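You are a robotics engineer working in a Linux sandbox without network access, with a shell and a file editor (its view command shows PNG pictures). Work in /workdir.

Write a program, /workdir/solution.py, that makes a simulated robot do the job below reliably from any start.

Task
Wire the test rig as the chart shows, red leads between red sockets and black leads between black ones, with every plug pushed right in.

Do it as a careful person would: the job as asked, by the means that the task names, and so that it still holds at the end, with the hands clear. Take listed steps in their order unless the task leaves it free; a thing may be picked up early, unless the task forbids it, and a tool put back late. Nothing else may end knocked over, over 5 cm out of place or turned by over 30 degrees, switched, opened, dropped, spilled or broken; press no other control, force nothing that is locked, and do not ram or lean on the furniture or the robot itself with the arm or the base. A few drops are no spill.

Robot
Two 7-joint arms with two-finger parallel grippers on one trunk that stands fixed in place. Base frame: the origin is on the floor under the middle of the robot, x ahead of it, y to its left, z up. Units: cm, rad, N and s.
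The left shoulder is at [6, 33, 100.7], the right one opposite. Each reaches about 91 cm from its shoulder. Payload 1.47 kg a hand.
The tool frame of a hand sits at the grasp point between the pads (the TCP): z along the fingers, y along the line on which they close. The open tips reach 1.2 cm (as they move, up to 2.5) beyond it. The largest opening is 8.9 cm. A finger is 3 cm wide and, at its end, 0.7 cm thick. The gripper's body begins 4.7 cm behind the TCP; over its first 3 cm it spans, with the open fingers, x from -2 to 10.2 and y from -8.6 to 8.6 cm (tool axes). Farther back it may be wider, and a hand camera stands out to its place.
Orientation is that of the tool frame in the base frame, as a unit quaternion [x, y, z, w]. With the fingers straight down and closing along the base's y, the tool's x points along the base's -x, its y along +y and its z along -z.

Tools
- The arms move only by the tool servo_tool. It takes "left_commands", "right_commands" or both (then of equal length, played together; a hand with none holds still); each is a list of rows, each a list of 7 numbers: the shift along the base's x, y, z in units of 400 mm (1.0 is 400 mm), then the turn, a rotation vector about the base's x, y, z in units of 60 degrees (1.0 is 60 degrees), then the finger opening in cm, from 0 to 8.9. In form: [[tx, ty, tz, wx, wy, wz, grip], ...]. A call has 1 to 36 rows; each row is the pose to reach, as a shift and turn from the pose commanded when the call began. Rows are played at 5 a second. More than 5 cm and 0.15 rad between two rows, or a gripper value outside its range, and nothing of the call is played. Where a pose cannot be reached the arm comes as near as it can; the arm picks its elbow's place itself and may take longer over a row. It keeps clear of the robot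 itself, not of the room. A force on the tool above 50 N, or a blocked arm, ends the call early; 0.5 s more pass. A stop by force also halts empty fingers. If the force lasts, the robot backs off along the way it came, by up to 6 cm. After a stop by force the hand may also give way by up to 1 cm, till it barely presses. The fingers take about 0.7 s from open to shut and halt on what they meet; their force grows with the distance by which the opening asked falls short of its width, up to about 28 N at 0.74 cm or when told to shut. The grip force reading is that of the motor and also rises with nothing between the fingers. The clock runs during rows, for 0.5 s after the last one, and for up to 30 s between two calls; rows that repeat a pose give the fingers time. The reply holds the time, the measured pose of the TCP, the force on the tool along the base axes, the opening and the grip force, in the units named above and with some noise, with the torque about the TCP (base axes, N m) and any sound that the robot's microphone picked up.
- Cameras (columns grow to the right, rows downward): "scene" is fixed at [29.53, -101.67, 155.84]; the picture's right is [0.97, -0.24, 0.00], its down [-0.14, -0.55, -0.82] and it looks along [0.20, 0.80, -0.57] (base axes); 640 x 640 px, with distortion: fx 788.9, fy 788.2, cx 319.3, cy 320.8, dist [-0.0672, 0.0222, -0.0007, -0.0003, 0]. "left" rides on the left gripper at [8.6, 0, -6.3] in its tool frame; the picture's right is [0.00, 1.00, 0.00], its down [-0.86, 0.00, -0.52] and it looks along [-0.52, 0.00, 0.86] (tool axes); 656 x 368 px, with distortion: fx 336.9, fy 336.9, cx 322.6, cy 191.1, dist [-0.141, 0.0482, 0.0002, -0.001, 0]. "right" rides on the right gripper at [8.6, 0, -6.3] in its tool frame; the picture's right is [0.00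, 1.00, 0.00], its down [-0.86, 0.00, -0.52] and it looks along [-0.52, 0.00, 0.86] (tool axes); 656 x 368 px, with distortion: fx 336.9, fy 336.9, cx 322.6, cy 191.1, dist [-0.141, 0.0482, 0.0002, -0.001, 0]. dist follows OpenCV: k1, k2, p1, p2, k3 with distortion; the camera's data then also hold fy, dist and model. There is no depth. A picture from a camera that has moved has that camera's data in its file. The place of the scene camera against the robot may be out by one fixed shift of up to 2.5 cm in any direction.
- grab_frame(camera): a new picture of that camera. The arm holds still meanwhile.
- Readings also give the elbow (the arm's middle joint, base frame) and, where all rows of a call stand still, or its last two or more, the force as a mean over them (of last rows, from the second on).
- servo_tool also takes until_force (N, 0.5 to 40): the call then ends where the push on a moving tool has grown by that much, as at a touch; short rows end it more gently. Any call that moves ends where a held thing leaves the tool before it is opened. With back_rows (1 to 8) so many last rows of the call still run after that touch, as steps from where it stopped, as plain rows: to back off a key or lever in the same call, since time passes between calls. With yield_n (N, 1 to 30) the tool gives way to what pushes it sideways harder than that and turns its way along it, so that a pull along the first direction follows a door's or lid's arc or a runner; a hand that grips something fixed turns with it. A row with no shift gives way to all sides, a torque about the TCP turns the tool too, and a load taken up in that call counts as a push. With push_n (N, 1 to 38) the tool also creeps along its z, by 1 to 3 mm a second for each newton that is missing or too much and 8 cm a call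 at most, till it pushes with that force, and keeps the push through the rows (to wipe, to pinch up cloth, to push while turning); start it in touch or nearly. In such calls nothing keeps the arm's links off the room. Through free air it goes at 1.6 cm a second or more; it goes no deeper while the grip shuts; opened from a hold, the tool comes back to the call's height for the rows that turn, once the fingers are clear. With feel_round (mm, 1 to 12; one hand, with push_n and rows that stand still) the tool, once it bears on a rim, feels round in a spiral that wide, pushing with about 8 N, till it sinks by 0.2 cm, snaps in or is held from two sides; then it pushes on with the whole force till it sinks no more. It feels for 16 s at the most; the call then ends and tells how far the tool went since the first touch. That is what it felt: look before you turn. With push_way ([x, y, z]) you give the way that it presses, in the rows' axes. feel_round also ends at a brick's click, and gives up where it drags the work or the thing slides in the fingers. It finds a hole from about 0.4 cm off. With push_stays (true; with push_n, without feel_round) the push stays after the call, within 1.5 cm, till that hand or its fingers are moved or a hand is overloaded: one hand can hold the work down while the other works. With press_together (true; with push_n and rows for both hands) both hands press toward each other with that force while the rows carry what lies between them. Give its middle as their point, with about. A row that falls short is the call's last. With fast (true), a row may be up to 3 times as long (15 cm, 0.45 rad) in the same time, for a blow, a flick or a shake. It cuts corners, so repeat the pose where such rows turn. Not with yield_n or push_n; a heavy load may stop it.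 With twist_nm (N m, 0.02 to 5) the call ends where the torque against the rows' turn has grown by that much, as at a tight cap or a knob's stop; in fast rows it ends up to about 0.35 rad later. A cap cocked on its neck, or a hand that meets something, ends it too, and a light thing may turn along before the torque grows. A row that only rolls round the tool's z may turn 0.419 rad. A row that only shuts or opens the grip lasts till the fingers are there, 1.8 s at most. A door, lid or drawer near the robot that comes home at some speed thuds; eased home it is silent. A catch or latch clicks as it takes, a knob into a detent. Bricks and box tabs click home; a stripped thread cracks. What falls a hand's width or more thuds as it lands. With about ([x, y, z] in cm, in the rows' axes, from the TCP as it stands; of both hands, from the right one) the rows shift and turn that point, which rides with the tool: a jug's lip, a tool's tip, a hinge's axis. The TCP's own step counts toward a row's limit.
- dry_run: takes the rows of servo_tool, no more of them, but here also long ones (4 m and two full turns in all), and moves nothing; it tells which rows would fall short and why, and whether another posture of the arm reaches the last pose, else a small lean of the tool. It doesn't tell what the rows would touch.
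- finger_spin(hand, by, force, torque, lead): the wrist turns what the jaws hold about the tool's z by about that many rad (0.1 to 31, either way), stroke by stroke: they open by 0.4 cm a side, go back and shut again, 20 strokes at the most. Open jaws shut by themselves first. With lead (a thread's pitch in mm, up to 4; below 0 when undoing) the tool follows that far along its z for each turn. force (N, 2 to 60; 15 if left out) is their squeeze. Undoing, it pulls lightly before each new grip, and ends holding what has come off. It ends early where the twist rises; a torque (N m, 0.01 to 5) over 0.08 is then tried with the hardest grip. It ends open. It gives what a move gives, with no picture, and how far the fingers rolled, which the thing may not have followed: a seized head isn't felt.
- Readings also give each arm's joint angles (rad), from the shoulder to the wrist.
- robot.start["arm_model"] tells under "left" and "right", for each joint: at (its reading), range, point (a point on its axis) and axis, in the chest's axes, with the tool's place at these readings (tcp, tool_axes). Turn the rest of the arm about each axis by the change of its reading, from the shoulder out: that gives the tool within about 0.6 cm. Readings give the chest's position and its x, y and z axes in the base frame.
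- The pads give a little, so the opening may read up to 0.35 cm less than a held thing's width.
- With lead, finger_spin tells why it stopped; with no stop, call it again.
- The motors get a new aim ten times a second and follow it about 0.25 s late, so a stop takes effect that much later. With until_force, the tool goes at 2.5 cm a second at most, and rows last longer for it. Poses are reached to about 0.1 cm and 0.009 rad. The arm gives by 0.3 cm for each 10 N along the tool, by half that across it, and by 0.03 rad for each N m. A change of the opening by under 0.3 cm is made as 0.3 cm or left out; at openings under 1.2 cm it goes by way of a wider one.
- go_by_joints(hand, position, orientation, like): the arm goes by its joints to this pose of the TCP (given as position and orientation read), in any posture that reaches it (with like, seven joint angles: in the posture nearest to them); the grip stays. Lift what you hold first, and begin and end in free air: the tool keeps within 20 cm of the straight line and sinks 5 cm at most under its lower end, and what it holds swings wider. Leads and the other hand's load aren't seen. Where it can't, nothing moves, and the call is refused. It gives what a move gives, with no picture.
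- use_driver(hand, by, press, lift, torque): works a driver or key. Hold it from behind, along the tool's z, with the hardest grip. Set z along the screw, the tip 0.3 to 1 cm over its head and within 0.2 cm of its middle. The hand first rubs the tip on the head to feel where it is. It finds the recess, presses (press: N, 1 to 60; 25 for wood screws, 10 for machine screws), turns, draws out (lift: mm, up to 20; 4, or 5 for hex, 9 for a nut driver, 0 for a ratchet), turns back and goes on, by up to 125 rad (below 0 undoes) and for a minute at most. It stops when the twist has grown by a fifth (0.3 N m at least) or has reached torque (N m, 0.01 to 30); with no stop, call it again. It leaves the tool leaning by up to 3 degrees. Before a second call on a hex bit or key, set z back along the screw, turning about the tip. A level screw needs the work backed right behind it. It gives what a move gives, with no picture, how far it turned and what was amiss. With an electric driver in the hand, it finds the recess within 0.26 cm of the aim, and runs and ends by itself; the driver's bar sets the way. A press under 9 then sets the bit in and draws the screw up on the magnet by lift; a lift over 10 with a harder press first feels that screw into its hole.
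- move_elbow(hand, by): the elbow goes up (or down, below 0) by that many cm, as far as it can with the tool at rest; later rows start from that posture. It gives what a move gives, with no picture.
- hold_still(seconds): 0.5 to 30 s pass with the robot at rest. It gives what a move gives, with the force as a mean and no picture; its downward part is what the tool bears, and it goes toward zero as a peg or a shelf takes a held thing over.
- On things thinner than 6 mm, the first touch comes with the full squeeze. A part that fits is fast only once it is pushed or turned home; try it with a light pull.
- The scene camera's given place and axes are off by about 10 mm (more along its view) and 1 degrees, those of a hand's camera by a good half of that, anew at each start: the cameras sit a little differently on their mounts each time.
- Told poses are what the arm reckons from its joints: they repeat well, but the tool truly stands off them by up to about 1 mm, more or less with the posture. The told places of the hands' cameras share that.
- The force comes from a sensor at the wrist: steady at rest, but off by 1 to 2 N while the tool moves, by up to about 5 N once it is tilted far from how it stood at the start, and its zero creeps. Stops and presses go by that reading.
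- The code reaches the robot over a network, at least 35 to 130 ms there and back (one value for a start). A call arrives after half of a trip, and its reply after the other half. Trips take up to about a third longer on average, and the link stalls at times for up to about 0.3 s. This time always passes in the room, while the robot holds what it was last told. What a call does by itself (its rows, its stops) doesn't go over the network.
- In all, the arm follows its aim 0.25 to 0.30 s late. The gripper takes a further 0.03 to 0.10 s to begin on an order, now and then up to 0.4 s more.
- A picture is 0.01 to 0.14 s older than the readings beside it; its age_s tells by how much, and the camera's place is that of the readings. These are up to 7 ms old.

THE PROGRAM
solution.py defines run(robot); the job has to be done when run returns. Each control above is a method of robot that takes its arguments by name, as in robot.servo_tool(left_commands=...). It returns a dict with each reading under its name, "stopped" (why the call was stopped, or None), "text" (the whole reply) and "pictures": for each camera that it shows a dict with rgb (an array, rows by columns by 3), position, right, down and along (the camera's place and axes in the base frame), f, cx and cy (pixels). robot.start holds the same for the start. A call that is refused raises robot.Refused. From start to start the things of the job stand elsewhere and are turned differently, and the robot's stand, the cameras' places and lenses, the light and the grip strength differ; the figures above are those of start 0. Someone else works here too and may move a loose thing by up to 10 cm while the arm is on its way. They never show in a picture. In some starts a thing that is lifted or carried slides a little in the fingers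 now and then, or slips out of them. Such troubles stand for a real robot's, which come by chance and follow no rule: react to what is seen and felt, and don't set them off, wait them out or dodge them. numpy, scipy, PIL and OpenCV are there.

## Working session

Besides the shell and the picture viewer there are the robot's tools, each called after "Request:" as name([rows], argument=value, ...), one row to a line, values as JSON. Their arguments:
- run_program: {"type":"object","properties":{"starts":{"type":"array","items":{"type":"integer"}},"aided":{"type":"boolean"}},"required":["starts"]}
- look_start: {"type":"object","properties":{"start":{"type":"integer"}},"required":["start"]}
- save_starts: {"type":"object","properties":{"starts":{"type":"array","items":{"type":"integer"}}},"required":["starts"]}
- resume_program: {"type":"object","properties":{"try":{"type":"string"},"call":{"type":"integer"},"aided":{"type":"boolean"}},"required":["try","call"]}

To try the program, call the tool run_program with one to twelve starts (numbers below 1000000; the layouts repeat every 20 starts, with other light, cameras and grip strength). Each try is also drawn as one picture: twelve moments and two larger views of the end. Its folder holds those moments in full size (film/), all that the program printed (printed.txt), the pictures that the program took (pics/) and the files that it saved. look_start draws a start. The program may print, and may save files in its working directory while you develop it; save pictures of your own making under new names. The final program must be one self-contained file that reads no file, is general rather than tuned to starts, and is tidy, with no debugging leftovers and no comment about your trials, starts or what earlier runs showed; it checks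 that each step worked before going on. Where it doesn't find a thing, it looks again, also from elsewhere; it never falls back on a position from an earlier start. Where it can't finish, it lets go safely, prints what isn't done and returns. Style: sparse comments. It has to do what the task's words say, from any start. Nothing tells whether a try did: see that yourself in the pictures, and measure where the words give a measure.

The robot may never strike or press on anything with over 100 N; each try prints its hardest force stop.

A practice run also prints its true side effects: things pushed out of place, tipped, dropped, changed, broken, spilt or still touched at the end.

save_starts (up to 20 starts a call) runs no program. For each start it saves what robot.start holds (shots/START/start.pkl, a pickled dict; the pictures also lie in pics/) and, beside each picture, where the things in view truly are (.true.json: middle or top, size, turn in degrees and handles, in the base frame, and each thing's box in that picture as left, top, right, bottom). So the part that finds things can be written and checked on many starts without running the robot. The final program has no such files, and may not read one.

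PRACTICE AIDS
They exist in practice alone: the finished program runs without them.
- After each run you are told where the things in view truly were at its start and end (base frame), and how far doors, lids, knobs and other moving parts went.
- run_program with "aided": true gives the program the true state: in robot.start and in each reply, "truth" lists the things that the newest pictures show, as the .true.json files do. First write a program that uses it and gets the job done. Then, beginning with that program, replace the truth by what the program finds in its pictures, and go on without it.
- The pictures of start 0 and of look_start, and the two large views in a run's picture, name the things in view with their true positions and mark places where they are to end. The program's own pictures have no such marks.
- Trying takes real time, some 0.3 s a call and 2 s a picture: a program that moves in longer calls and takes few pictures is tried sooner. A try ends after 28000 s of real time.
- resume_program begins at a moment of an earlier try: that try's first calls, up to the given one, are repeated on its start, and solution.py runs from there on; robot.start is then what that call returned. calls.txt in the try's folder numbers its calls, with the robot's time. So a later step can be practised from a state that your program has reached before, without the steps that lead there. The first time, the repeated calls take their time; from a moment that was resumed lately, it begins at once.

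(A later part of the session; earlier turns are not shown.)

```bash
cd /workdir && cat src/60_arm.py src/70_plan.py
```

```text
# ---------------------------------------------------------------- moving

class Trouble(Exception):
    """A step that did not work; the job takes another look and tries again."""


class Missing(Trouble):
    """Something was not found; the next look is taken from elsewhere."""


class Arm:
    def __init__(self, job, hand):
        self.job, self.hand, self.world = job, hand, job.world
        start = job.robot.start
        self.kin = Kinematics(start["arm_model"][hand], np.array(start["chest position"], float))
        self.mount = np.zeros(6)
        self.grip = float(np.clip(self.read("gripper_width"), 0, WIDE))
        self.other, self.parked, self.mishaps = None, self.q, 0

    def read(self, name):
        return np.array(self.job.readings[f"{self.hand}_{name}"], float)

    @property
    def q(self):
        return self.read("joint angles")

    @property
    def pose(self):
        return self.read("position"), Rotation.from_quat(self.read("orientation")).as_matrix()

    @property
    def width(self):
        return float(self.read("gripper_width"))

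    def look(self):
        picture = self.job.call("grab_frame", camera=self.hand)["pictures"][self.hand]
        return View(picture, self.mount, self.hand, self.width)

    def clearance(self, Q, planning=False):
        """For each posture, the room left round the links, round the hand, and to standing cords.

        In planning, the other arm is taken to be parked and the fingers to be nearly shut.
        """
        balls = self.kin.balls(Q.reshape(-1, 7), RELEASE if planning else self.grip)
        over_bench = self.world.bench_distance(balls) + np.where(np.arange(len(BALL_RADII)) < LINKS, -1.5, 0.4)
        room = np.min([self.world.upright_distance(balls), self.world.rig_distance(balls), over_bench], 0)
        post = self.kin.shoulder
        room[:, 8:] = np.minimum(room[:, 8:], segment_distance(balls[:, 8:], post - 27 * UP, post + 3 * UP) - 8)
        theirs = self.other.kin.balls(self.other.parked if planning else self.other.q, WIDE)[0]
        theirs = cKDTree(np.r_[theirs[:LINKS + 5], self.other.kin.shoulder[None]])
        room = np.minimum(room, theirs.query(balls, distance_upper_bound=30)[0] - 7.5) - BALL_RADII
        bulky = slice(9, LINKS + len(BODY_BALLS) + 4)
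        cords = self.world.cord_distance(balls[:, bulky]) - BALL_RADII[bulky]
        return [part.min(1).reshape(Q.shape[:-1]) for part in (room[:, :LINKS], room[:, LINKS:], cords)]

    def comfort(self, Q):
        """A cost that grows near joint limits and obstacles."""
        return 6 * np.maximum(0.55 - self.kin.margin(Q), 0) + 0.35 * np.maximum(5 - self.clearance(Q)[0], 0)

    def postures(self, p, R, planning=False):
        """Clear postures that reach the pose."""
        Q, ok = self.kin.solve(np.r_[self.q[None], self.kin.seeds(p)], p, R)
        Q = Q[ok & (self.kin.margin(Q) > 0.15)]
        if not len(Q):
            return Q
        links, hand, _ = self.clearance(Q, planning)
        elbow = self.kin.forward(Q)[2][:, 3]
        Q = Q[(links > 1.2) & (hand > 0.3) & (elbow[:, 2] > self.kin.shoulder[2] + 3)]
        return Q[[i for i in range(len(Q)) if not (np.abs(Q[:i] - Q[i]).max(1) < 0.25).any()]]

    def play(self, poses, grip=None, **options):
        """Go through the poses; the reason is returned if the move was stopped."""
        if grip is not None:
            self.grip = float(grip)
        for first in range(0, len(poses), 36):
            p0, R0 = self.pose
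            rows = [[*map(float, np.r_[(p - p0) / 40, turn_between(R0, R) / (np.pi / 3)]), self.grip]
                    for p, R in poses[first:first + 36]]
            try:
                reply = self.job.call("servo_tool", **{f"{self.hand}_commands": rows}, **options)
            except self.job.robot.Refused as refusal:
                return str(refusal)
            if reply["stopped"]:
                return reply["stopped"]
            if norm(poses[first + len(rows) - 1][0] - self.pose[0]) > 1.5:
                return "the arm fell short"
        return None

    def move(self, p, R=None, grip=None, step=3.0, **options):
        goal = (np.array(p, float), self.pose[1] if R is None else R)
        return self.play(interpolate([self.pose, goal], step), grip, **options)

    def feel_through(self, waypoints, force=5.0):
        """Go through waypoints and stop at a touch. Legs are short, since the force's zero drifts with tilt."""
        for p, R in interpolate([self.pose] + list(waypoints), 40.0, 0.7):
            stopped = self.move(p, R, step=1.5, until_force=force)
            if stopped:
                return stopped
        return None

    def get_clear(self):
        """Raise the hand from among the plugs and cords, trying other ways out where it meets something."""
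        for attempt in range(8):
            p, R = self.pose
            rise = self.world.bench + 17 - self.kin.balls(self.q, self.grip)[0, LINKS:, 2].min()
            if rise < 1.5:
                return
            asides = [0 * UP, -3 * R[:, 2], -4 * AHEAD, 3 * R[:, 1], -3 * R[:, 1], -8 * AHEAD, 2 * R[:, 2]]
            routes = [[(p + aside, R), (p + aside + rise * UP, R)] for aside in asides]
            safe = [route for route in routes if self.end_of(interpolate([self.pose] + route)) is not None] or routes
            if self.feel_through(safe[attempt % len(safe)]):
                self.move(self.pose[0] + 2 * unit(p - self.pose[0]), until_force=5)

    def set_grip(self, grip):
        if grip != self.grip:
            self.play([self.pose], grip)

    def end_of(self, poses, hand_room=0.3):
        """The posture in which the tool path would end; None if it can't be followed safely."""
        path, ok = self.kin.follow(self.q[None], [p for p, _ in poses], [R for _, R in poses])
        path = np.r_[self.q[None], path[:, 0]]
        links, hand, cords = self.clearance(path)
        margin = self.kin.margin(path)
        if (ok[0] and margin.min() > min(0.12, margin[0] - 0.02) and links.min() > min(1.0, links[0] - 0.2)
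                and hand.min() > min(hand_room, hand[0] - 0.2) and cords.min() > min(0.5, cords[[0, -1]].min() - 1)):
            return path[-1]
        return None

    def joint_route(self, goal):
        """Joint waypoints to a posture that keep the hand well over the bench; None if none is found."""
        def rooms(Q):
            height = self.kin.balls(Q, self.grip)[:, LINKS:, 2] - self.world.bench
            return np.array([part.min() for part in self.clearance(Q)] + [height.min()])

        def clear(a, b):
            return (rooms(np.linspace(a, b, int(np.abs(b - a).max() / 0.08) + 2)) > need).all()

        ends = np.array([self.q, goal])
        need = np.minimum([1.5, 3.0, 1.5, 20.0], rooms(ends) - [0.3, 0.3, 0.5, 1.0])
        if clear(*ends):
            return ends
        random = np.random.default_rng(0)
        for spread in np.linspace(0.1, 0.8, 250):
            via = np.clip(ends.mean(0) + spread * random.normal(size=7), self.kin.low + 0.3, self.kin.high - 0.3)
            if (rooms(via[None]) > need).all() and clear(ends[0], via) and clear(via, ends[1]):
                return np.array([ends[0], via, ends[1]])
        return None

    def take_posture(self, goal):
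        route = self.joint_route(goal)
        if route is None:
            return False
        for a, b in zip(route[:-1], route[1:]):
            hops = int(np.ceil(np.max(np.abs(b - a) / [1.1, 0.8, 1.1, 0.8, 1.2, 1.0, 3.2])))
            for q in np.linspace(a, b, hops + 1)[1:]:
                p, R = (x[0] for x in self.kin.forward(q)[:2])
                try:
                    reply = self.job.call("go_by_joints", hand=self.hand, position=p.tolist(),
                                          orientation=Rotation.from_matrix(R).as_quat().tolist(), like=q.tolist())
                except self.job.robot.Refused:
                    return False
                if reply["stopped"]:
                    return False
        return True

    def go(self, poses):
        """Bring the empty hand to the handiest of some poses in free air; False if it reaches none."""
        lines = []
        for rank, (p, R) in enumerate(poses):
            angle = norm(turn_between(self.pose[1], R))
            if angle < 2.0:
                line = interpolate([self.pose, (p, R)], 4.0, 0.13)
                end = self.end_of(line, 2.5)
                if end is not None:
                    lines.append((self.comfort(end[None])[0] + 0.4 * angle + 0.12 * rank, line))
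        lines.sort(key=lambda option: option[0])
        if lines and lines[0][0] < 1.8:
            return self.play(lines[0][1]) is None
        found = [(rank, q) for rank, (p, R) in enumerate(poses) for q in self.postures(p, R)]
        if found:
            ranks, Q = map(np.array, zip(*found))
            cost = (self.comfort(Q) + 0.4 * norm(Q - self.q) + 0.12 * ranks
                    + 0.5 * np.abs(Q[:, 4]) + 0.3 * np.abs(Q[:, 2]))
            start = self.q
            if any(self.take_posture(q) for q in Q[np.argsort(cost)[:3]]):
                return True
            if np.abs(self.q - start).max() > 0.02:
                return False
        return bool(lines) and self.play(lines[0][1]) is None

    def look_from(self, eye, target, yaws=(0, 0.4, -0.4, 0.8, -0.8, 1.3, -1.3)):
        """A picture of `target` from `eye`, its top toward one of the yaws; None if out of reach."""
        eye = np.array(eye, float)
        along = unit(np.asarray(target, float) - eye)
        rotations = [frame(along, np.cross(along, heading(yaw))) @ CAMERA_AXES.T for yaw in yaws]
        return self.look() if self.go([(eye - R @ CAMERA_PLACE, R) for R in rotations]) else None

    def park(self):
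        p = self.kin.shoulder + ([22, -1, 15] if self.hand == "left" else [24, -14, 15])
        if norm(self.pose[0] - p) > 2 and self.go([(p, frame(-UP, heading(yaw))) for yaw in (0.3, -0.3, 0.9, -0.9)]):
            self.parked = self.q


# ---------------------------------------------------------------- planning

LOOK_HEIGHT, SHOULDER_ROOM = 11.0, 0.4
REACH = BARREL_L / 2 + PIN_L
WIDTHS = {"barrel": (1.05, 1.45), "ends": (2.2, 3.1), "cord": (0.1, 0.8)}


class Grasp:
    """A pinch on a plug's barrel, its ends or its cord. `centre` and `axis` of what is held are in the tool frame.

    `slack` is how far short of its pose the hand may stop and still take hold.
    """

    def __init__(self, kind, centre, axis, p, R, retreat, opening, slack):
        self.kind, self.p, self.R, self.retreat, self.opening, self.slack = kind, p, R, retreat, opening, slack
        self.centre, self.axis = (centre - p) @ R, axis @ R
        self.cost, self.trail = 0.0, 0.0

    @property
    def tip(self):
        return self.centre + REACH * self.axis

    def holds(self, width):
        return WIDTHS[self.kind][0] < width < WIDTHS[self.kind][1]

    def follow(self, plug):
        """Go along with the plug to its newly measured place."""
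        change = turn(np.cross(self.R @ self.axis, plug.axis))
        self.R, self.retreat = change @ self.R, change @ self.retreat
        self.p = plug.centre - self.R @ self.centre

    def settle(self, pose):
        """The fingers have closed at this pose and drawn the thing between them."""
        centre = self.p + self.R @ self.centre
        self.p, self.R = pose
        self.centre = (centre - self.p) @ self.R * [1, 0, 1]

    def contact(self):
        """The length of the barrel that lies between the pads."""
        line = self.centre + np.linspace(-0.5, 0.5, 28)[:, None] * BARREL_L * self.axis
        return BARREL_L * np.mean((np.abs(line[:, 0]) < FINGER_HALF) & (line[:, 2] < FINGER_TIP - 0.03))

    def tip_room(self, world):
        """How much farther the fingertips could go before they touch the bench or a unit."""
        tips = self.p + np.array([[x, side * (self.opening / 2 + y), FINGER_TIP] for x in (-1.5, 0, 1.5)
                                  for side in (-1, 1) for y in (0, 0.7)]) @ self.R.T
        depths = np.arange(-0.3, 1.0, 0.03)
        tips = tips - depths[:, None, None] * self.retreat
        free = np.minimum(world.bench_distance(tips), world.rig_distance(tips)).min(1) > 0
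        return depths[-1 if free.all() else free.argmin()]

    def over(self, place, yaw, height):
        """The tool pose that has the pin upright, its tip `height` over a place."""
        R = frame(-UP, heading(yaw)) @ frame(self.axis, UP).T
        return place + height * UP - R @ self.tip, R

    def sighting(self, place, yaw, height):
        """The pose with the pin upright and its tip `height` up the camera's line of sight to a place."""
        p, R = self.over(place, yaw, 0)
        ray = R @ (self.tip - CAMERA_PLACE)
        return p + ray * height / ray[2], R

    def hover(self, socket, yaw):
        return self.sighting(socket + 1.6 * heading(yaw), yaw, 3.0)

    def lying(self, place, yaw):
        """The tool pose that has the held thing level at a place, with the hand over it."""
        R = frame(heading(yaw), -UP) @ frame(self.axis, UP).T
        return place - R @ self.centre, R


def way_in(axis, roll):
    return turn(axis * roll) @ frame(axis, 1e-3 * AHEAD - UP)[:, 0]


def side_grasp(kind, centre, axis, roll, lean, opening, depth):
    """The hand leans toward the cord, the fingers just short of the barrel's shoulder and `depth` past its axis."""
    inward = way_in(axis, roll)
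    R = frame(np.cos(lean) * inward + np.sin(lean) * axis, -axis)
    along = BARREL_L / 2 - SHOULDER_ROOM - FINGER_TIP * np.sin(lean) - FINGER_HALF * np.cos(lean)
    inset = depth - FINGER_TIP * np.cos(lean) - FINGER_HALF * np.sin(lean)
    return Grasp(kind, centre, axis, centre + along * axis + inset * inward, R, -inward, opening, max(depth - 0.12, 0.2))


def end_grasp(plug, roll, side, offset):
    """The fingertips rest on the pin and the sleeve; this needs no room beside the plug."""
    inward = way_in(plug.axis, roll)
    R = frame(inward, side * np.cross(plug.axis, inward))
    p = plug.centre - (FINGER_TIP + SLEEVE_R) * inward + offset * R[:, 0]
    return Grasp("ends", plug.centre, plug.axis, p, R, -inward, 4.2, 0.25)


def hand_distance(points, opening):
    """From points in the tool frame to the hand."""
    folded = np.concatenate([points[..., :1], np.abs(points[..., 1:2]) - opening / 2, points[..., 2:]], -1)
    balls = hand_balls(opening)
    balls = balls[balls[:, 2] < -1]
    return np.min([box_distance(folded, (-FINGER_HALF, 0, -0.8), (FINGER_HALF, 0.7, FINGER_TIP)),
                   box_distance(folded, (-0.7, 0, -1.8), (0.7, 1.35, 1.8)),
                   (norm(points[..., None, :] - balls[:, :3]) - balls[:, 3]).min(-1)], 0)


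def hand_room(world, poses, opening):
    """The least room between the hand and fixed things, but for that under the fingertips."""
    balls = hand_balls(opening)
    centres = np.array([p + balls[:, :3] @ R.T for p, R in poses])
    surfaces = np.minimum(world.rig_distance(centres), world.bench_distance(centres)) + 0.6 * (balls[:, 2] > 1.5)
    return (np.minimum(surfaces, world.upright_distance(centres)) - balls[:, 3]).min()


def clutter_near(plug, plugs, bench, spot, reach=18):
    """Rows of (x, y, z, radius, harm) for the plugs and cords round a spot on a plug or its cord."""
    rows = [np.zeros((0, 5))]
    for other in plugs:
        if other is not plug or norm(spot - plug.centre) > 3:
            line = other.centre + np.outer([-2, -0.8, -0.4, 0, 0.4, 0.8, 1.8, 2.4, 2.8], other.axis)
            rows.append(np.c_[line, [0.3] + [BARREL_R] * 5 + [PIN_R] * 3, [3] + [5] * 5 + [3] * 3])
        if other.cord is not None and len(other.cord) > 1:
            cord = np.r_[other.cord, 0.5 * (other.cord[1:] + other.cord[:-1])]
            if other is plug or other.mate is plug:
                cord = cord[norm(cord - spot) > 2.8]
            low = np.abs(cord[:, 2] - bench) < 0.7
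            cord[low, 2] = bench + 0.2
            rows.append(np.c_[cord, np.full(len(cord), 0.2), np.where(low, 2.5, 1.2)])
    rows = np.concatenate(rows)
    return rows[norm(rows[:, :3] - spot) < reach]


def risk(world, grasp, clutter, failed):
    """What a grasp costs for the things near it and for failures at like poses; infinite if there is no room."""
    way = grasp.p + np.arange(0, 8, 1.3)[:, None] * grasp.retreat
    room = hand_room(world, [(p, grasp.R) for p in way], grasp.opening)
    if room < 0.15 or grasp.tip_room(world) < 0.03:
        return np.inf
    cost = 2.5 * max(0, 0.6 - room)
    cost += sum(2.0 / (1 + (norm(grasp.p - p) + 6 * norm(turn_between(R, grasp.R))) ** 2) for p, R in failed)
    if len(clutter):
        local, margin = (clutter[:, :3] - way[:, None]) @ grasp.R, 0.1 + 1.3 * clutter[:, 3]
        half = grasp.opening / 2
        touched = (margin - hand_distance(local, grasp.opening).min(0)) / 0.4
        caged = (margin - box_distance(local[0], (-1.5, -half, -4.7), (1.5, half, FINGER_TIP))) / 0.4
        cost += max((clutter[:, 4] * np.clip(touched, 0, 1)).max(),
                    (np.maximum(clutter[:, 4], 3.5) * np.clip(caged, 0, 1)).max())
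    return cost


def rolls_about(axis, lying):
    if lying:
        return np.array([0, 0.1, -0.1, 0.18, -0.18, 0.26, -0.26])
    return np.arange(-5, 7) * np.pi / 6 if abs(axis[2]) > 0.5 else np.arange(-4, 5) * 0.3


def cheapest(grasps):
    return sorted((grasp for grasp in grasps if np.isfinite(grasp.cost)), key=lambda grasp: grasp.cost)


def barrel_grasps(world, plug, plugs, failed, least_contact=1.0):
    """Ways to take a plug by its barrel, the cheapest first."""
    clutter = clutter_near(plug, plugs, world.bench, plug.tail)
    lying = abs(plug.centre[2] - world.bench) < 1.3
    styles = [(4 * abs(lean - 0.18) + (2.0 if lying else 0.2) * abs(roll), roll, lean)
              for roll in rolls_about(plug.axis, lying) for lean in (0.18, 0.09, 0.02, 0.28, 0.4)]
    options = []
    for base, roll, lean in sorted(styles):
        if options and base > options[0].cost + 1.0:
            break
        found = []
        for opening, depth in itertools.product((3.0, 2.4, 1.9), (0.8, 0.57, 0.45, 0.33, 0.22)):
            grasp = side_grasp("barrel", plug.centre, plug.axis, roll, lean, opening, depth)
            contact = grasp.contact()
            grasp.cost = base + 0.4 * (3 - opening) + 1.2 * max(0, 2 - contact) + 2.5 * max(0, 0.57 - depth)
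            if contact >= least_contact and all(other.cost > grasp.cost for other in found):
                grasp.cost += risk(world, grasp, clutter, failed)
                found.append(grasp)
        options = cheapest(options + cheapest(found)[:1])
    return options


def end_grasps(world, plug, plugs, failed):
    if abs(plug.axis[2]) > 0.3:
        return []
    clutter = clutter_near(plug, plugs, world.bench, plug.tail)
    options = []
    for roll, side, offset in itertools.product(np.arange(-4, 5) * 0.12, (1, -1), (0, 0.5, -0.5, 0.9, -0.9)):
        grasp = end_grasp(plug, roll, side, offset)
        grasp.cost = 0.7 + 0.8 * abs(roll) + 0.6 * abs(offset) + risk(world, grasp, clutter, failed)
        options.append(grasp)
    return cheapest(options)


def cord_grasps(world, plug, plugs, failed):
    """Ways to pinch the cord that leads from a plug, near its loose end."""
    options = []
    for i in range(3, 0 if plug.cord is None else len(plug.cord) - 2, 2):
        trail = CORD_LENGTH - i * CORD_STEP if plug.port else i * CORD_STEP
        if not 3 < trail < 26:
            continue
        spot, axis = plug.cord[i].copy(), unit(plug.cord[i + 2] - plug.cord[i - 2]) * (1 if plug.port else -1)
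        lying = abs(spot[2] - world.bench) < 0.8
        if lying:
            spot[2], axis = world.bench + 0.2, unit(axis * [1, 1, 0])
        clutter = clutter_near(plug, plugs, world.bench, spot)
        found = []
        for roll, sense in itertools.product([0] if lying else rolls_about(axis, False), (1, -1)):
            grasp = side_grasp("cord", spot, sense * axis, roll, 0, 2.0 if lying else 3.0, 0.14 if lying else 1.0)
            grasp.trail, grasp.axis = trail, sense * grasp.axis
            grasp.cost = 0.8 + 0.15 * trail + 1.5 * (1 - grasp.retreat[2]) + risk(world, grasp, clutter, failed)
            found.append(grasp)
        options += cheapest(found)[:2]
    return cheapest(options)


def carry_route(world, grasp, socket, yaw, swing):
    """Waypoints from the grasp to over a socket. They come from the front, which keeps the cord off the rig."""
    hover, R = grasp.hover(socket, yaw)
    high = socket[2] + (7 if grasp.p[0] < world.row - 4 else 13)
    lifted = grasp.p + 3 * grasp.retreat
    raised, before = (np.r_[p[:2], max(high, lifted[2])] for p in (lifted, socket - 13 * heading(yaw)))
    route = [(lifted, grasp.R), (raised, grasp.R)]
    if swing:
        route.append((0.6 * raised + 0.4 * before, turn(swing * UP) @ grasp.R))
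    return route + [(before, turn(0.4 * turn_between(R, route[-1][1])) @ R), (hover + 1.5 * UP, R), (hover, R)]


def way_out(pose, yaw):
    """Waypoints off a seated plug: back, then fingers down so that no cord stays on them, then up."""
    p, R = pose
    back = p - 2.6 * heading(yaw) + 0.3 * UP
    dipped = turn(0.7 * np.cross(UP, heading(yaw))) @ R
    drawn = back + FINGER_TIP * (R - dipped)[:, 2] - 3.5 * heading(yaw) + 1.5 * UP
    return [(back, R), (drawn, dipped), (drawn - 3 * heading(yaw) + 12 * UP, dipped)]


def ways_to_socket(world, grasp, key):
    """Ways to put a held plug in and leave it, as (cost, yaw, swing, waypoints)."""
    socket, ways = world.sockets[key], []
    for offset in (0, 0.25, -0.25, 0.5, -0.5, 0.8, -0.8):
        yaw = world.unit_of(key).yaw + offset
        seated = grasp.over(socket, yaw, -PIN_L)
        finish = [seated] + way_out(seated, yaw)
        room = hand_room(world, interpolate([grasp.hover(socket, yaw)] + finish[:3], 0.7), RELEASE)
        for swing in (0, 1.5, -1.5) if room > 0.1 else ():
            angle = norm(turn_between(turn(swing * UP) @ grasp.R, seated[1]))
            if angle < 2.6 and not (swing and angle > norm(turn_between(grasp.R, seated[1])) - 0.5):
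                ways.append((2 * offset ** 2 + 0.3 * abs(swing) + 3 * max(0, 0.35 - room), yaw, swing,
                             carry_route(world, grasp, socket, yaw, swing) + finish))
    return ways


def ways_to_bench(world, grasp, pose, clutter, anchor):
    """Ways from a pose to put the held thing down on open bench, as (cost, place, yaw, waypoints).

    `anchor` is the lead's seated plug, if it has one.
    """
    p, R = pose
    here, ways = p + R @ grasp.centre, []
    in_front = here[0] < world.row - 3.5 and here[2] > world.bench
    high = p[2] + 1.5 if in_front and here[2] < world.bench + 3 else max(p[2] + 2, world.bench + 15 + 0.3 * grasp.trail)
    for back, dy, yaw in itertools.product((10, 12.5, 15, 18), (0, 4, -4, 9, -9), np.arange(12) * np.pi / 6):
        place = np.array([world.row - back, min(here[1] + dy, world.wall - 12), world.bench + BARREL_R])
        goal, turned = grasp.lying(place, yaw)
        body = place + np.outer([-1.5, 0, 1.5], heading(yaw))
        cost = max(0, 3 - norm(clutter[:, None, :3] - body).min(initial=9))
        cost += 0.6 * max(0, 7.5 + 0.6 * grasp.trail - world.rig_distance(place))
        cost += 0.08 * norm(place - here) + 0.6 * (1 - np.sin(yaw)) * (grasp.kind == "barrel")
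        cost += (0.5 if grasp.kind == "barrel" else 1.5) * norm(turn_between(R, turned))
        if anchor is not None:
            cost += 2 * max(0, norm(place - 2.5 * heading(yaw) - anchor.tail) - CORD_LENGTH + grasp.trail + 7)
        lifted = p + (high - p[2]) * (grasp.retreat if high < p[2] + 2 else UP)
        ways.append((cost, place, yaw, [(lifted, R), (np.r_[goal[:2], max(high, goal[2] + 1)], turned), (goal + UP, turned)]))
    return sorted(ways, key=lambda way: way[0])


def simulate(arm, starts, paths):
    """A cost for each start posture and tool path; infinite where the arm can't follow."""
    length = max(map(len, paths))
    padded = [path + path[-1:] * (length - len(path)) for path in paths]
    positions = np.array([[p for p, _ in path] for path in padded]).swapaxes(0, 1)
    rotations = np.array([[R for _, R in path] for path in padded]).swapaxes(0, 1)
    Q, ok = arm.kin.follow(np.array(starts), positions, rotations)
    margin = arm.kin.margin(Q).min(0)
    cost = np.full(len(paths), np.inf)
    ok &= margin > 0.13
    if ok.any():
        links, hand, cords = (room.min(0) for room in arm.clearance(Q[:, ok], planning=True))
        travel = np.abs(np.diff(Q[:, ok], axis=0)).sum((0, 2))
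        crossing = np.abs(positions[:, ok, 1] - arm.kin.shoulder[1]).max(0) - 45
        strain = (5 * np.maximum(0.5 - margin[ok], 0) + 0.5 * np.maximum(4 - links, 0) + 0.06 * travel
                  + 0.15 * np.maximum(crossing, 0) + 0.4 * np.clip(0.5 - cords, 0, 3))
        cost[ok] = np.where((links > 0.5) & (hand > 0), strain, np.inf)
    return cost


Plan = namedtuple("Plan", "cost arm posture grasp yaw swing")


def best_plan(arms, grasps, ways):
    """The best arm, posture, grasp and way on; arms are (arm, cost), and ways(grasp) lists the ways on."""
    best = None
    for grasp in grasps:
        look, routes = (grasp.p + LOOK_HEIGHT * grasp.retreat, grasp.R), None
        for arm, extra in arms:
            if (best is not None and best.cost < grasp.cost + extra + 1.2) or norm(grasp.p - arm.kin.shoulder) > 92:
                continue
            if routes is None:
                routes = [(cost, yaw, swing, interpolate([look, (grasp.p, grasp.R)] + route, 5.0, 0.2))
                          for cost, yaw, swing, route in ways(grasp)]
            choices = list(itertools.product(routes, arm.postures(*look, planning=True)[:12]))
            if choices:
                cost = simulate(arm, [posture for _, posture in choices], [route[3] for route, _ in choices])
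                cost += np.array([route[0] for route, _ in choices]) + grasp.cost + extra
                route, posture = choices[cost.argmin()]
                if np.isfinite(cost.min()) and (best is None or cost.min() < best.cost):
                    best = Plan(cost.min(), arm, posture, grasp, route[1], route[2])
    return best
```

```bash
cd /workdir && cat src/80_job.py
```

```text
# ---------------------------------------------------------------- the job

MAX_SETBACKS = 12


class Job:
    def __init__(self, robot):
        self.robot, self.readings, self.heard_snap = robot, dict(robot.start), False
        self.world = World()
        self.arms = {hand: Arm(self, hand) for hand in HANDS}
        self.left, self.right = self.arms["left"], self.arms["right"]
        self.left.other, self.right.other = self.right, self.left
        # Until the wall has been seen, only the room that the left arm already takes is known to be free.
        self.world.wall = float(max((self.left.kin.balls(self.left.q, WIDE)[0, :, 1] + BALL_RADII).max(), 47.0))
        self.leads = {colour: Leads(colour, self.world) for colour in COLOURS}
        self.setbacks = {task: 0 for task in itertools.product(CHART[::-1], COLOURS)}
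        self.busy, self.task, self.focus = self.left, next(iter(self.setbacks)), 0.0
        self.failed, self.searches, self.shifts = [], 0, 0

    def call(self, name, **arguments):
        reply = getattr(self.robot, name)(**arguments)
        self.readings.update(reply)
        self.heard_snap |= any(line.startswith("heard") and "snap" in line for line in reply["text"].splitlines())
        return reply

    def use(self, arm):
        arm.other.park()
        self.busy = arm
        return arm

    def arm_choices(self):
        return sorted(((arm, 0.4 * (arm is not self.busy) + arm.mishaps) for arm in self.arms.values()),
                      key=lambda choice: choice[1])

    def plugs(self):
        return [plug for leads in self.leads.values() for plug in leads.loose + list(leads.seated.values())]

    def middle(self, link):
        return np.mean([self.world.sockets[key][1] for key in itertools.product(link, COLOURS)])

    # ------------------------------------------------------------ looking

    def look_round(self, y, variant=0, arm=None):
        """Four pictures of the sockets and the bench before them, round one place along the row."""
        world = self.world
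        dx, dy = ((0, 0), (4, -11), (-4, 11), (-9, 0), (9, 0), (0, -24), (0, 24))[variant % 7]
        y = min(y + dy, world.wall - 27)
        if arm is None:
            arm = self.busy if abs(y - self.busy.kin.shoulder[1]) < 42 else self.busy.other
        self.use(arm).set_grip(WIDE)
        side = 1 if arm.pose[0][1] > y else -1
        views = [arm.look_from([world.row + dx - back, y + side * aside, world.bench + 37],
                               [world.row + dx - aim, y + side * aside * 0.7, world.bench])
                 for back, aim, aside in ((20, 10, 9), (4, 11, 9), (4, 11, -9), (20, 12, -9))]
        return [view for view in views if view is not None]

    def find_sockets(self):
        """Find the sockets and calibrate both hand cameras on them; returns the pictures taken."""
        world, top = self.world, self.world.bench + 6.7
        views = [View(self.robot.start["pictures"][hand], arm.mount, hand, arm.grip) for hand, arm in self.arms.items()]
        first = [view.at_height(pixels, top)[0, 0] for view in views for pixels in find_pairs(view, top)]
        if first:
            world.row = float(np.median(first))
        for arm in self.arms.values():
            arm.move(np.r_[arm.pose[0][:2], max(arm.pose[0][2], top + 26)], grip=WIDE)
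        for variant in range(6):
            views += self.look_round(-16, variant, self.right) + self.look_round(22, variant, self.left)
            pairs = match_pairs(views, top)
            if len(pairs) == len(PORTS):
                break
            world.row = float(np.median([places[0, 0] for places, _ in pairs])) if pairs else 45.0 + 7 * variant
            views = views[-8:] if len(pairs) > len(PORTS) else views
        else:
            raise Trouble(f"{len(pairs)} socket pairs were found instead of {len(PORTS)}.")
        sockets, sightings = {}, []
        for port, (places, seen) in zip(PORTS, pairs):
            for k, colour in enumerate(COLOURS):
                sockets[port, colour] = places[k]
                sightings += [(view, (port, colour), pixels[k]) for view, pixels in seen]
        adjust(sockets, sightings, {hand: arm.mount for hand, arm in self.arms.items()})
        for view in views:
            view.place(view.mount)
        world.set_rig(sockets, views)
        return views

    def survey(self):
        world, views = self.world, self.find_sockets()
        amplifier = world.units[0]
        world.wall = max(world.wall, amplifier.middle[1] + amplifier.high[1])
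        wall = find_wall(views, world)
        if wall is None:
            view = self.left.look_from([world.row - 14, world.wall - 18, world.bench + 37],
                                       [world.row - 14, world.wall - 5, world.bench])
            wall = view and find_wall([view], world)
        if wall is not None:
            world.wall = wall - 0.5
        dev("survey", self, wall)
        self.take_in(views)

    def take_in(self, views):
        if len(views) < 2:
            return
        self.world.track(views, self.world.units)
        for view in views:
            add_maps(view, self.world)
        for leads in self.leads.values():
            leads.update(views)
        cords = [plug.cord for plug in self.plugs() if plug.port and plug.cord is not None]
        self.world.arches = np.concatenate([np.zeros((0, 3))] + cords)
        for red, black in itertools.product(*(self.leads[colour].free_leads() for colour in COLOURS)):
            if red[0].cord is not None and black[0].cord is not None:
                votes = lies_over(views, self.world, red[0].cord, black[0].cord)
                if votes:
                    top, bottom = (red, black) if votes > 0 else (black, red)
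                    for plug in top + bottom:
                        plug.under = (plug.under - set(bottom)) | (set(top) if plug in bottom else set())
        dev("seen", self, views)

    # ------------------------------------------------------------ handling a plug

    def look_closer(self, arm, plug, grasp):
        """Check from close by that the plug is still there, and refine its place."""
        views = [arm.look()]
        if arm.move(grasp.p + 3.5 * grasp.retreat, grasp.R, until_force=4):
            raise Trouble("something is in the way over a plug")
        views.append(arm.look())
        for view in views:
            add_maps(view, self.world)
        near = fit_plug(views, self.world, plug.colour, plug.centre, plug.axis, 0.4)
        dev("near", plug, near)
        if near is None and grasp.kind == "ends":
            return
        if near is None or near.score < 0.5 or norm(near.centre - plug.centre) > 1.3 or near.axis @ plug.axis < 0.93:
            raise Trouble("a plug is no longer where it was seen")
        ray = unit(near.centre - views[1].p)
        centre, axis = near.centre + 0.6 * ray * ((plug.centre - near.centre) @ ray), unit(near.axis + 0.5 * plug.axis)
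        lowest = self.world.bench + BARREL_R
        if abs(centre[2] - lowest + 0.1) < 0.32 and abs(axis[2]) < 0.1 and ray[2] < -0.5:
            centre, axis = centre + ray * (lowest - centre[2]) / ray[2], unit(axis * [1, 1, 0])
        plug.centre, plug.axis = centre, axis
        grasp.follow(plug)

    def close_on(self, arm, grasp):
        room = 0.0 if grasp.kind == "ends" else grasp.tip_room(self.world)
        feel = room < 0.7 and grasp.retreat[2] > 0.8
        way = interpolate([arm.pose, (grasp.p + 2.2 * grasp.retreat, grasp.R), (grasp.p + 0.9 * grasp.retreat, grasp.R)])
        way += interpolate([way[-1], (grasp.p - (room + 0.35) * feel * grasp.retreat, grasp.R)], 0.25)
        touched = arm.play(way, until_force=3)
        short = (arm.pose[0] - grasp.p) @ grasp.retreat
        dev("touch", touched, short, room, feel)
        if touched and short > grasp.slack:
            raise Trouble("the fingers met something on their way to a plug")
        if touched or feel:
            arm.move(arm.pose[0] + (0.08 if touched else 0.2) * grasp.retreat)
        arm.set_grip(0)
        if not grasp.holds(arm.width):
            raise Trouble(f"the fingers closed to {arm.width:.1f} cm, which is not the width of the {grasp.kind}")
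        grasp.settle(arm.pose)

    def take(self, plug, plan):
        arm, grasp = self.use(plan.arm), plan.grasp
        arm.set_grip(grasp.opening)
        if not arm.take_posture(plan.posture):
            arm.mishaps += 1
            self.failed.append((grasp.p, grasp.R))
            raise Trouble("the arm found no way to a plug")
        try:
            if grasp.kind != "cord":
                self.look_closer(arm, plug, grasp)
            self.close_on(arm, grasp)
        except Trouble:
            self.failed.append((grasp.p, grasp.R))
            self.let_go(arm, grasp)
            raise

    def let_go(self, arm, grasp):
        arm.set_grip(grasp.opening)
        p, R = arm.pose
        if p[2] < self.world.bench + 12:
            arm.move(p + 5 * unit(UP - 2 * R[:, 2]), until_force=5)

    def lay_down(self, arm, grasp, plug):
        """Put what the hand holds down on open bench."""
        if arm.width > 0.1:
            others = [other for other in self.plugs() if other not in (plug, plug.mate)]
            clutter = clutter_near(plug, others, self.world.bench, arm.pose[0], 35)
            if plug.mate is not None:
                clutter = np.r_[clutter[:, :3], [plug.mate.centre, plug.mate.tip, plug.mate.tail]]
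            anchor = next((end for end in (plug, plug.mate) if end is not None and end.port), None)
            for _, place, yaw, route in ways_to_bench(self.world, grasp, arm.pose, clutter, anchor)[:80]:
                if arm.end_of(interpolate([arm.pose] + route), 0.1) is not None:
                    dev("lay", place, yaw)
                    arm.feel_through(route, 6)
                    break
            p, R = arm.pose
            drop = self.world.bench + PIN_R - (p + R @ grasp.centre)[2]
            way = interpolate([(p, R), (p + drop * UP, R)], 0.4)
            while len(way) > 1 and arm.end_of(way, -1) is None:
                way.pop()
            arm.play(way, until_force=3)
            if grasp.kind != "cord":
                plug.centre, plug.axis = arm.pose[0] + arm.pose[1] @ grasp.centre, arm.pose[1] @ grasp.axis
        self.let_go(arm, grasp)

    def line_up(self, arm, grasp, key, yaw):
        """Measure the held plug and the hole in one picture; returns the hole's place."""
        for _ in range(4):
            if not grasp.holds(arm.width):
                raise Trouble("a plug slipped out of the fingers")
            view, before, socket = arm.look(), grasp.tip, self.world.sockets[key]
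            centre, axis, clear = fit_held(view, arm.pose, grasp.centre, grasp.axis)
            tilt = np.arccos(min(1.0, axis @ grasp.axis))
            hole, plain = find_hole(view, socket)
            dev("held", centre - grasp.centre, axis, tilt, clear, hole - socket, plain)
            if clear.sum() < 1.4:
                raise Trouble("the plug in the fingers can't be made out")
            grasp.centre, grasp.axis = centre, axis
            moved = plain < 0.65 and self.world.track([view], [self.world.unit_of(key)])
            if norm(grasp.tip - before) < 0.25 and tilt < 0.1 and not moved:
                return hole if plain > 0.65 else socket
            if arm.feel_through([grasp.hover(self.world.sockets[key], yaw)]):
                raise Trouble("the hand met something over a socket")
        raise Trouble("the plug does not stay still in the fingers")

    def push_home(self, arm, grasp, hole, yaw):
        """Lower the pin into the hole and push; True once it has snapped in."""
        # Coming down the line of sight makes up for the one thing that the picture can't tell.
        way = interpolate([arm.pose, grasp.sighting(hole, yaw, 2.0), grasp.sighting(hole, yaw, 0.7)], 1.0)
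        way += interpolate([way[-1], grasp.sighting(hole, yaw, 0.05), grasp.over(hole, yaw, -PIN_L - 0.4)], 0.2)
        self.heard_snap = False
        arm.play(way, until_force=4)
        dev("first", arm.pose[0] - grasp.over(hole, yaw, 0)[0])
        for force in (25, 25, 32):
            level = grasp.over(hole, yaw, 0)[0][2]
            if arm.pose[0][2] > level + 0.6:
                return False
            arm.play([arm.pose] * 8, push_n=force, push_way=(-UP).tolist(), feel_round=4,
                     about=(arm.pose[1] @ grasp.tip + PIN_L / 2 * UP).tolist())
            depth = level - arm.pose[0][2]
            dev("pushed", arm, depth, self.heard_snap)
            if depth < 0.7 or self.heard_snap:
                return depth > 0.7
            if force < 32:
                arm.set_grip(RELEASE)
                arm.move(arm.pose[0] + 0.4 * UP)
                arm.set_grip(0)
                grasp.centre = grasp.centre - 0.4 * UP @ arm.pose[1]
        return False

    def insert(self, arm, grasp, key, yaw):
        for _ in range(3):
            if self.push_home(arm, grasp, self.line_up(arm, grasp, key, yaw), yaw):
                return
            arm.move(arm.pose[0] + 2.5 * UP, step=0.5, until_force=14)
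            if arm.feel_through([grasp.hover(self.world.sockets[key], yaw)]):
                break
        raise Trouble("a plug did not go home")

    def plug_in(self, plug, port, plan):
        arm, grasp, key = plan.arm, plan.grasp, (port, plug.colour)
        dev("plan", plug, port, plan)
        self.take(plug, plan)
        try:
            stopped = arm.feel_through(carry_route(self.world, grasp, self.world.sockets[key], plan.yaw, plan.swing))
            if stopped:
                arm.mishaps += 0.5
                raise Trouble(f"a plug could not be carried to its socket ({stopped})")
            self.insert(arm, grasp, key, plan.yaw)
        except Trouble:
            self.failed.append((grasp.p, grasp.R))
            self.lay_down(arm, grasp, plug)
            raise
        self.leads[plug.colour].seat(plug, port)
        arm.set_grip(RELEASE)
        arm.feel_through(way_out(arm.pose, plan.yaw), 4)
        self.failed, self.searches, self.shifts = [], 0, 0
        self.left.mishaps = self.right.mishaps = 0

    # ------------------------------------------------------------ the order of work

    def grasps_of(self, plug, least_contact=1.0):
        return barrel_grasps(self.world, plug, self.plugs(), self.failed, least_contact)

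    def plan_insertion(self, plug, port):
        return best_plan(self.arm_choices(), self.grasps_of(plug)[:5],
                         lambda grasp: ways_to_socket(self.world, grasp, (port, plug.colour)))

    def plan_shift(self, plug):
        """How to draw a plug into the open by any hold; of a seated plug, its lead's loose end."""
        near = (self.world, plug, self.plugs(), self.failed)
        grasps = cord_grasps(*near)[:4]
        if not plug.port:
            grasps += self.grasps_of(plug, 0.6)[:2] + end_grasps(*near)[:6]
        return best_plan(self.arm_choices(), cheapest(grasps),
                         lambda grasp: [(0, 0, 0, [(grasp.p + 2 * grasp.retreat, grasp.R),
                                                   (grasp.p + 3 * grasp.retreat + 5 * UP, grasp.R)])])

    def shift(self, plug, plan):
        dev("shift", plug, plan)
        self.shifts += 1
        self.take(plug, plan)
        self.lay_down(plan.arm, plan.grasp, plug)

    def advance(self, choices):
        """Take the best of (cost, link, plug, port): put the plug in, or first move it to where it can be taken."""
        best, shift_plans = (np.inf,), {}
        for cost, link, plug, port in sorted(choices, key=lambda choice: choice[0]):
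            if best[0] < cost + 1.5:
                break
            plan = self.plan_insertion(plug, port)
            dev("option", cost, plug, port, plan)
            if plan is not None and cost + plan.cost < best[0]:
                best = (cost + plan.cost, link, plug, port, plan)
            cost += 1.3 + 1.5 * self.shifts + (3.0 if plan is None else plan.cost - plan.grasp.cost)
            if cost < best[0] and plug not in shift_plans:
                plan = shift_plans[plug] = self.plan_shift(plug)
                if plan is not None and cost + plan.grasp.cost < best[0]:
                    best = (cost + plan.grasp.cost, link, plug, None, plan)
        if len(best) == 1:
            raise Missing("no way was found to take a plug")
        _, link, plug, port, plan = best
        self.task, self.focus = (link, plug.colour), 0.5 * (plug.centre[1] + self.middle(link))
        if port is None:
            self.focus = plug.centre[1] - 4
            self.setbacks[self.task] += 0.5
            self.shift(plug, plan)
        else:
            self.plug_in(plug, port, plan)

    def finish_lead(self, link, end):
        self.task, self.focus = (link, end.colour), self.middle(link) + 4
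        if end.mate is not None and (end.surety > 0.7 or self.searches > 2):
            self.advance([(0, link, end.mate, PARTNER[end.port])])
            return
        plan = self.plan_shift(end) if self.searches % 3 == 2 else None
        if plan is not None:
            self.shift(end, plan)
        raise Missing(f"the other end of a {end.colour} lead was not found")

    def beginnings(self, leads):
        """Ways to begin a lead of one colour, as (cost, link, plug, port)."""
        world = self.world
        links = [link for link in CHART if not any(port in leads.seated for port in link)]
        groups = leads.free_leads()

        def misfit(link, group):
            return (np.mean([plug.centre[1] for plug in group]) - self.middle(link) - 10) ** 2 + 1e4 * (len(group) == 1)

        count = min(len(links), len(groups))
        matches = min((list(zip(some, others)) for some in itertools.combinations(links, count)
                       for others in itertools.permutations(groups, count)),
                      key=lambda match: sum(misfit(*pair) for pair in match))
        for link, group in matches:
            setbacks = self.setbacks[link, leads.colour]
            gaps = [float(world.rig_distance(plug.centre)) for plug in group]
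            covered = any(top.port is None for plug in group for top in plug.under)
            # From right to left, the finished leads hang clear of the plugs that are still to be taken.
            cost = (2.5 * CHART[::-1].index(link) + 4 * covered + 0.08 * min(*gaps, 15)
                    + 0.3 * setbacks + 4 * (len(group) == 1))
            for plug, gap in zip(group, gaps) if setbacks < MAX_SETBACKS else ():
                later = 0.5 * (gap > min(gaps))
                if plug.mate is not None:
                    # The cord will draw the second plug toward the rig.
                    drawn = Plug(plug.colour, plug.mate.centre + 2.5 * AHEAD, plug.mate.axis)
                    later += min([3.2] + [grasp.cost for grasp in barrel_grasps(world, drawn, [], [])])
                yield cost + later, link, plug, link[1]
                yield cost + later + 1.2, link, plug, link[0]

    def undone(self):
        return [(link, colour) for link, colour in self.setbacks
                if not all(port in self.leads[colour].seated for port in link)]

    def to_do(self):
        return [task for task in self.undone() if self.setbacks[task] < MAX_SETBACKS]

    def step(self):
        for link, colour in self.to_do():
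            for port in link:
                if port in self.leads[colour].seated:
                    return self.finish_lead(link, self.leads[colour].seated[port])
        self.task = self.to_do()[0]
        self.focus = self.middle(self.task[0]) + 6
        choices = [choice for leads in self.leads.values() for choice in self.beginnings(leads)]
        if not choices:
            raise Missing("no free lead was found")
        return self.advance(choices)

    def work(self):
        self.survey()
        while self.to_do():
            variant = 0
            try:
                self.step()
            except Trouble as trouble:
                print(f"{'-'.join(self.task[0])}, {self.task[1]}: {trouble}")
                self.setbacks[self.task] += 1
                if isinstance(trouble, Missing):
                    self.searches += 1
                    variant = self.searches - 1
            self.busy.get_clear()
            self.take_in(self.look_round(self.focus, variant))
            if not self.to_do():
                for link in CHART[::2]:
                    self.take_in(self.look_round(self.middle(link)))


def run(robot):
    job = Job(robot)
    try:
        job.work()
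    except Trouble as trouble:
        print(trouble)
    for arm in job.arms.values():
        arm.park()
    for link, colour in job.undone():
        print(f"Not done: the {colour} lead from {link[0]} to {link[1]}.")
```

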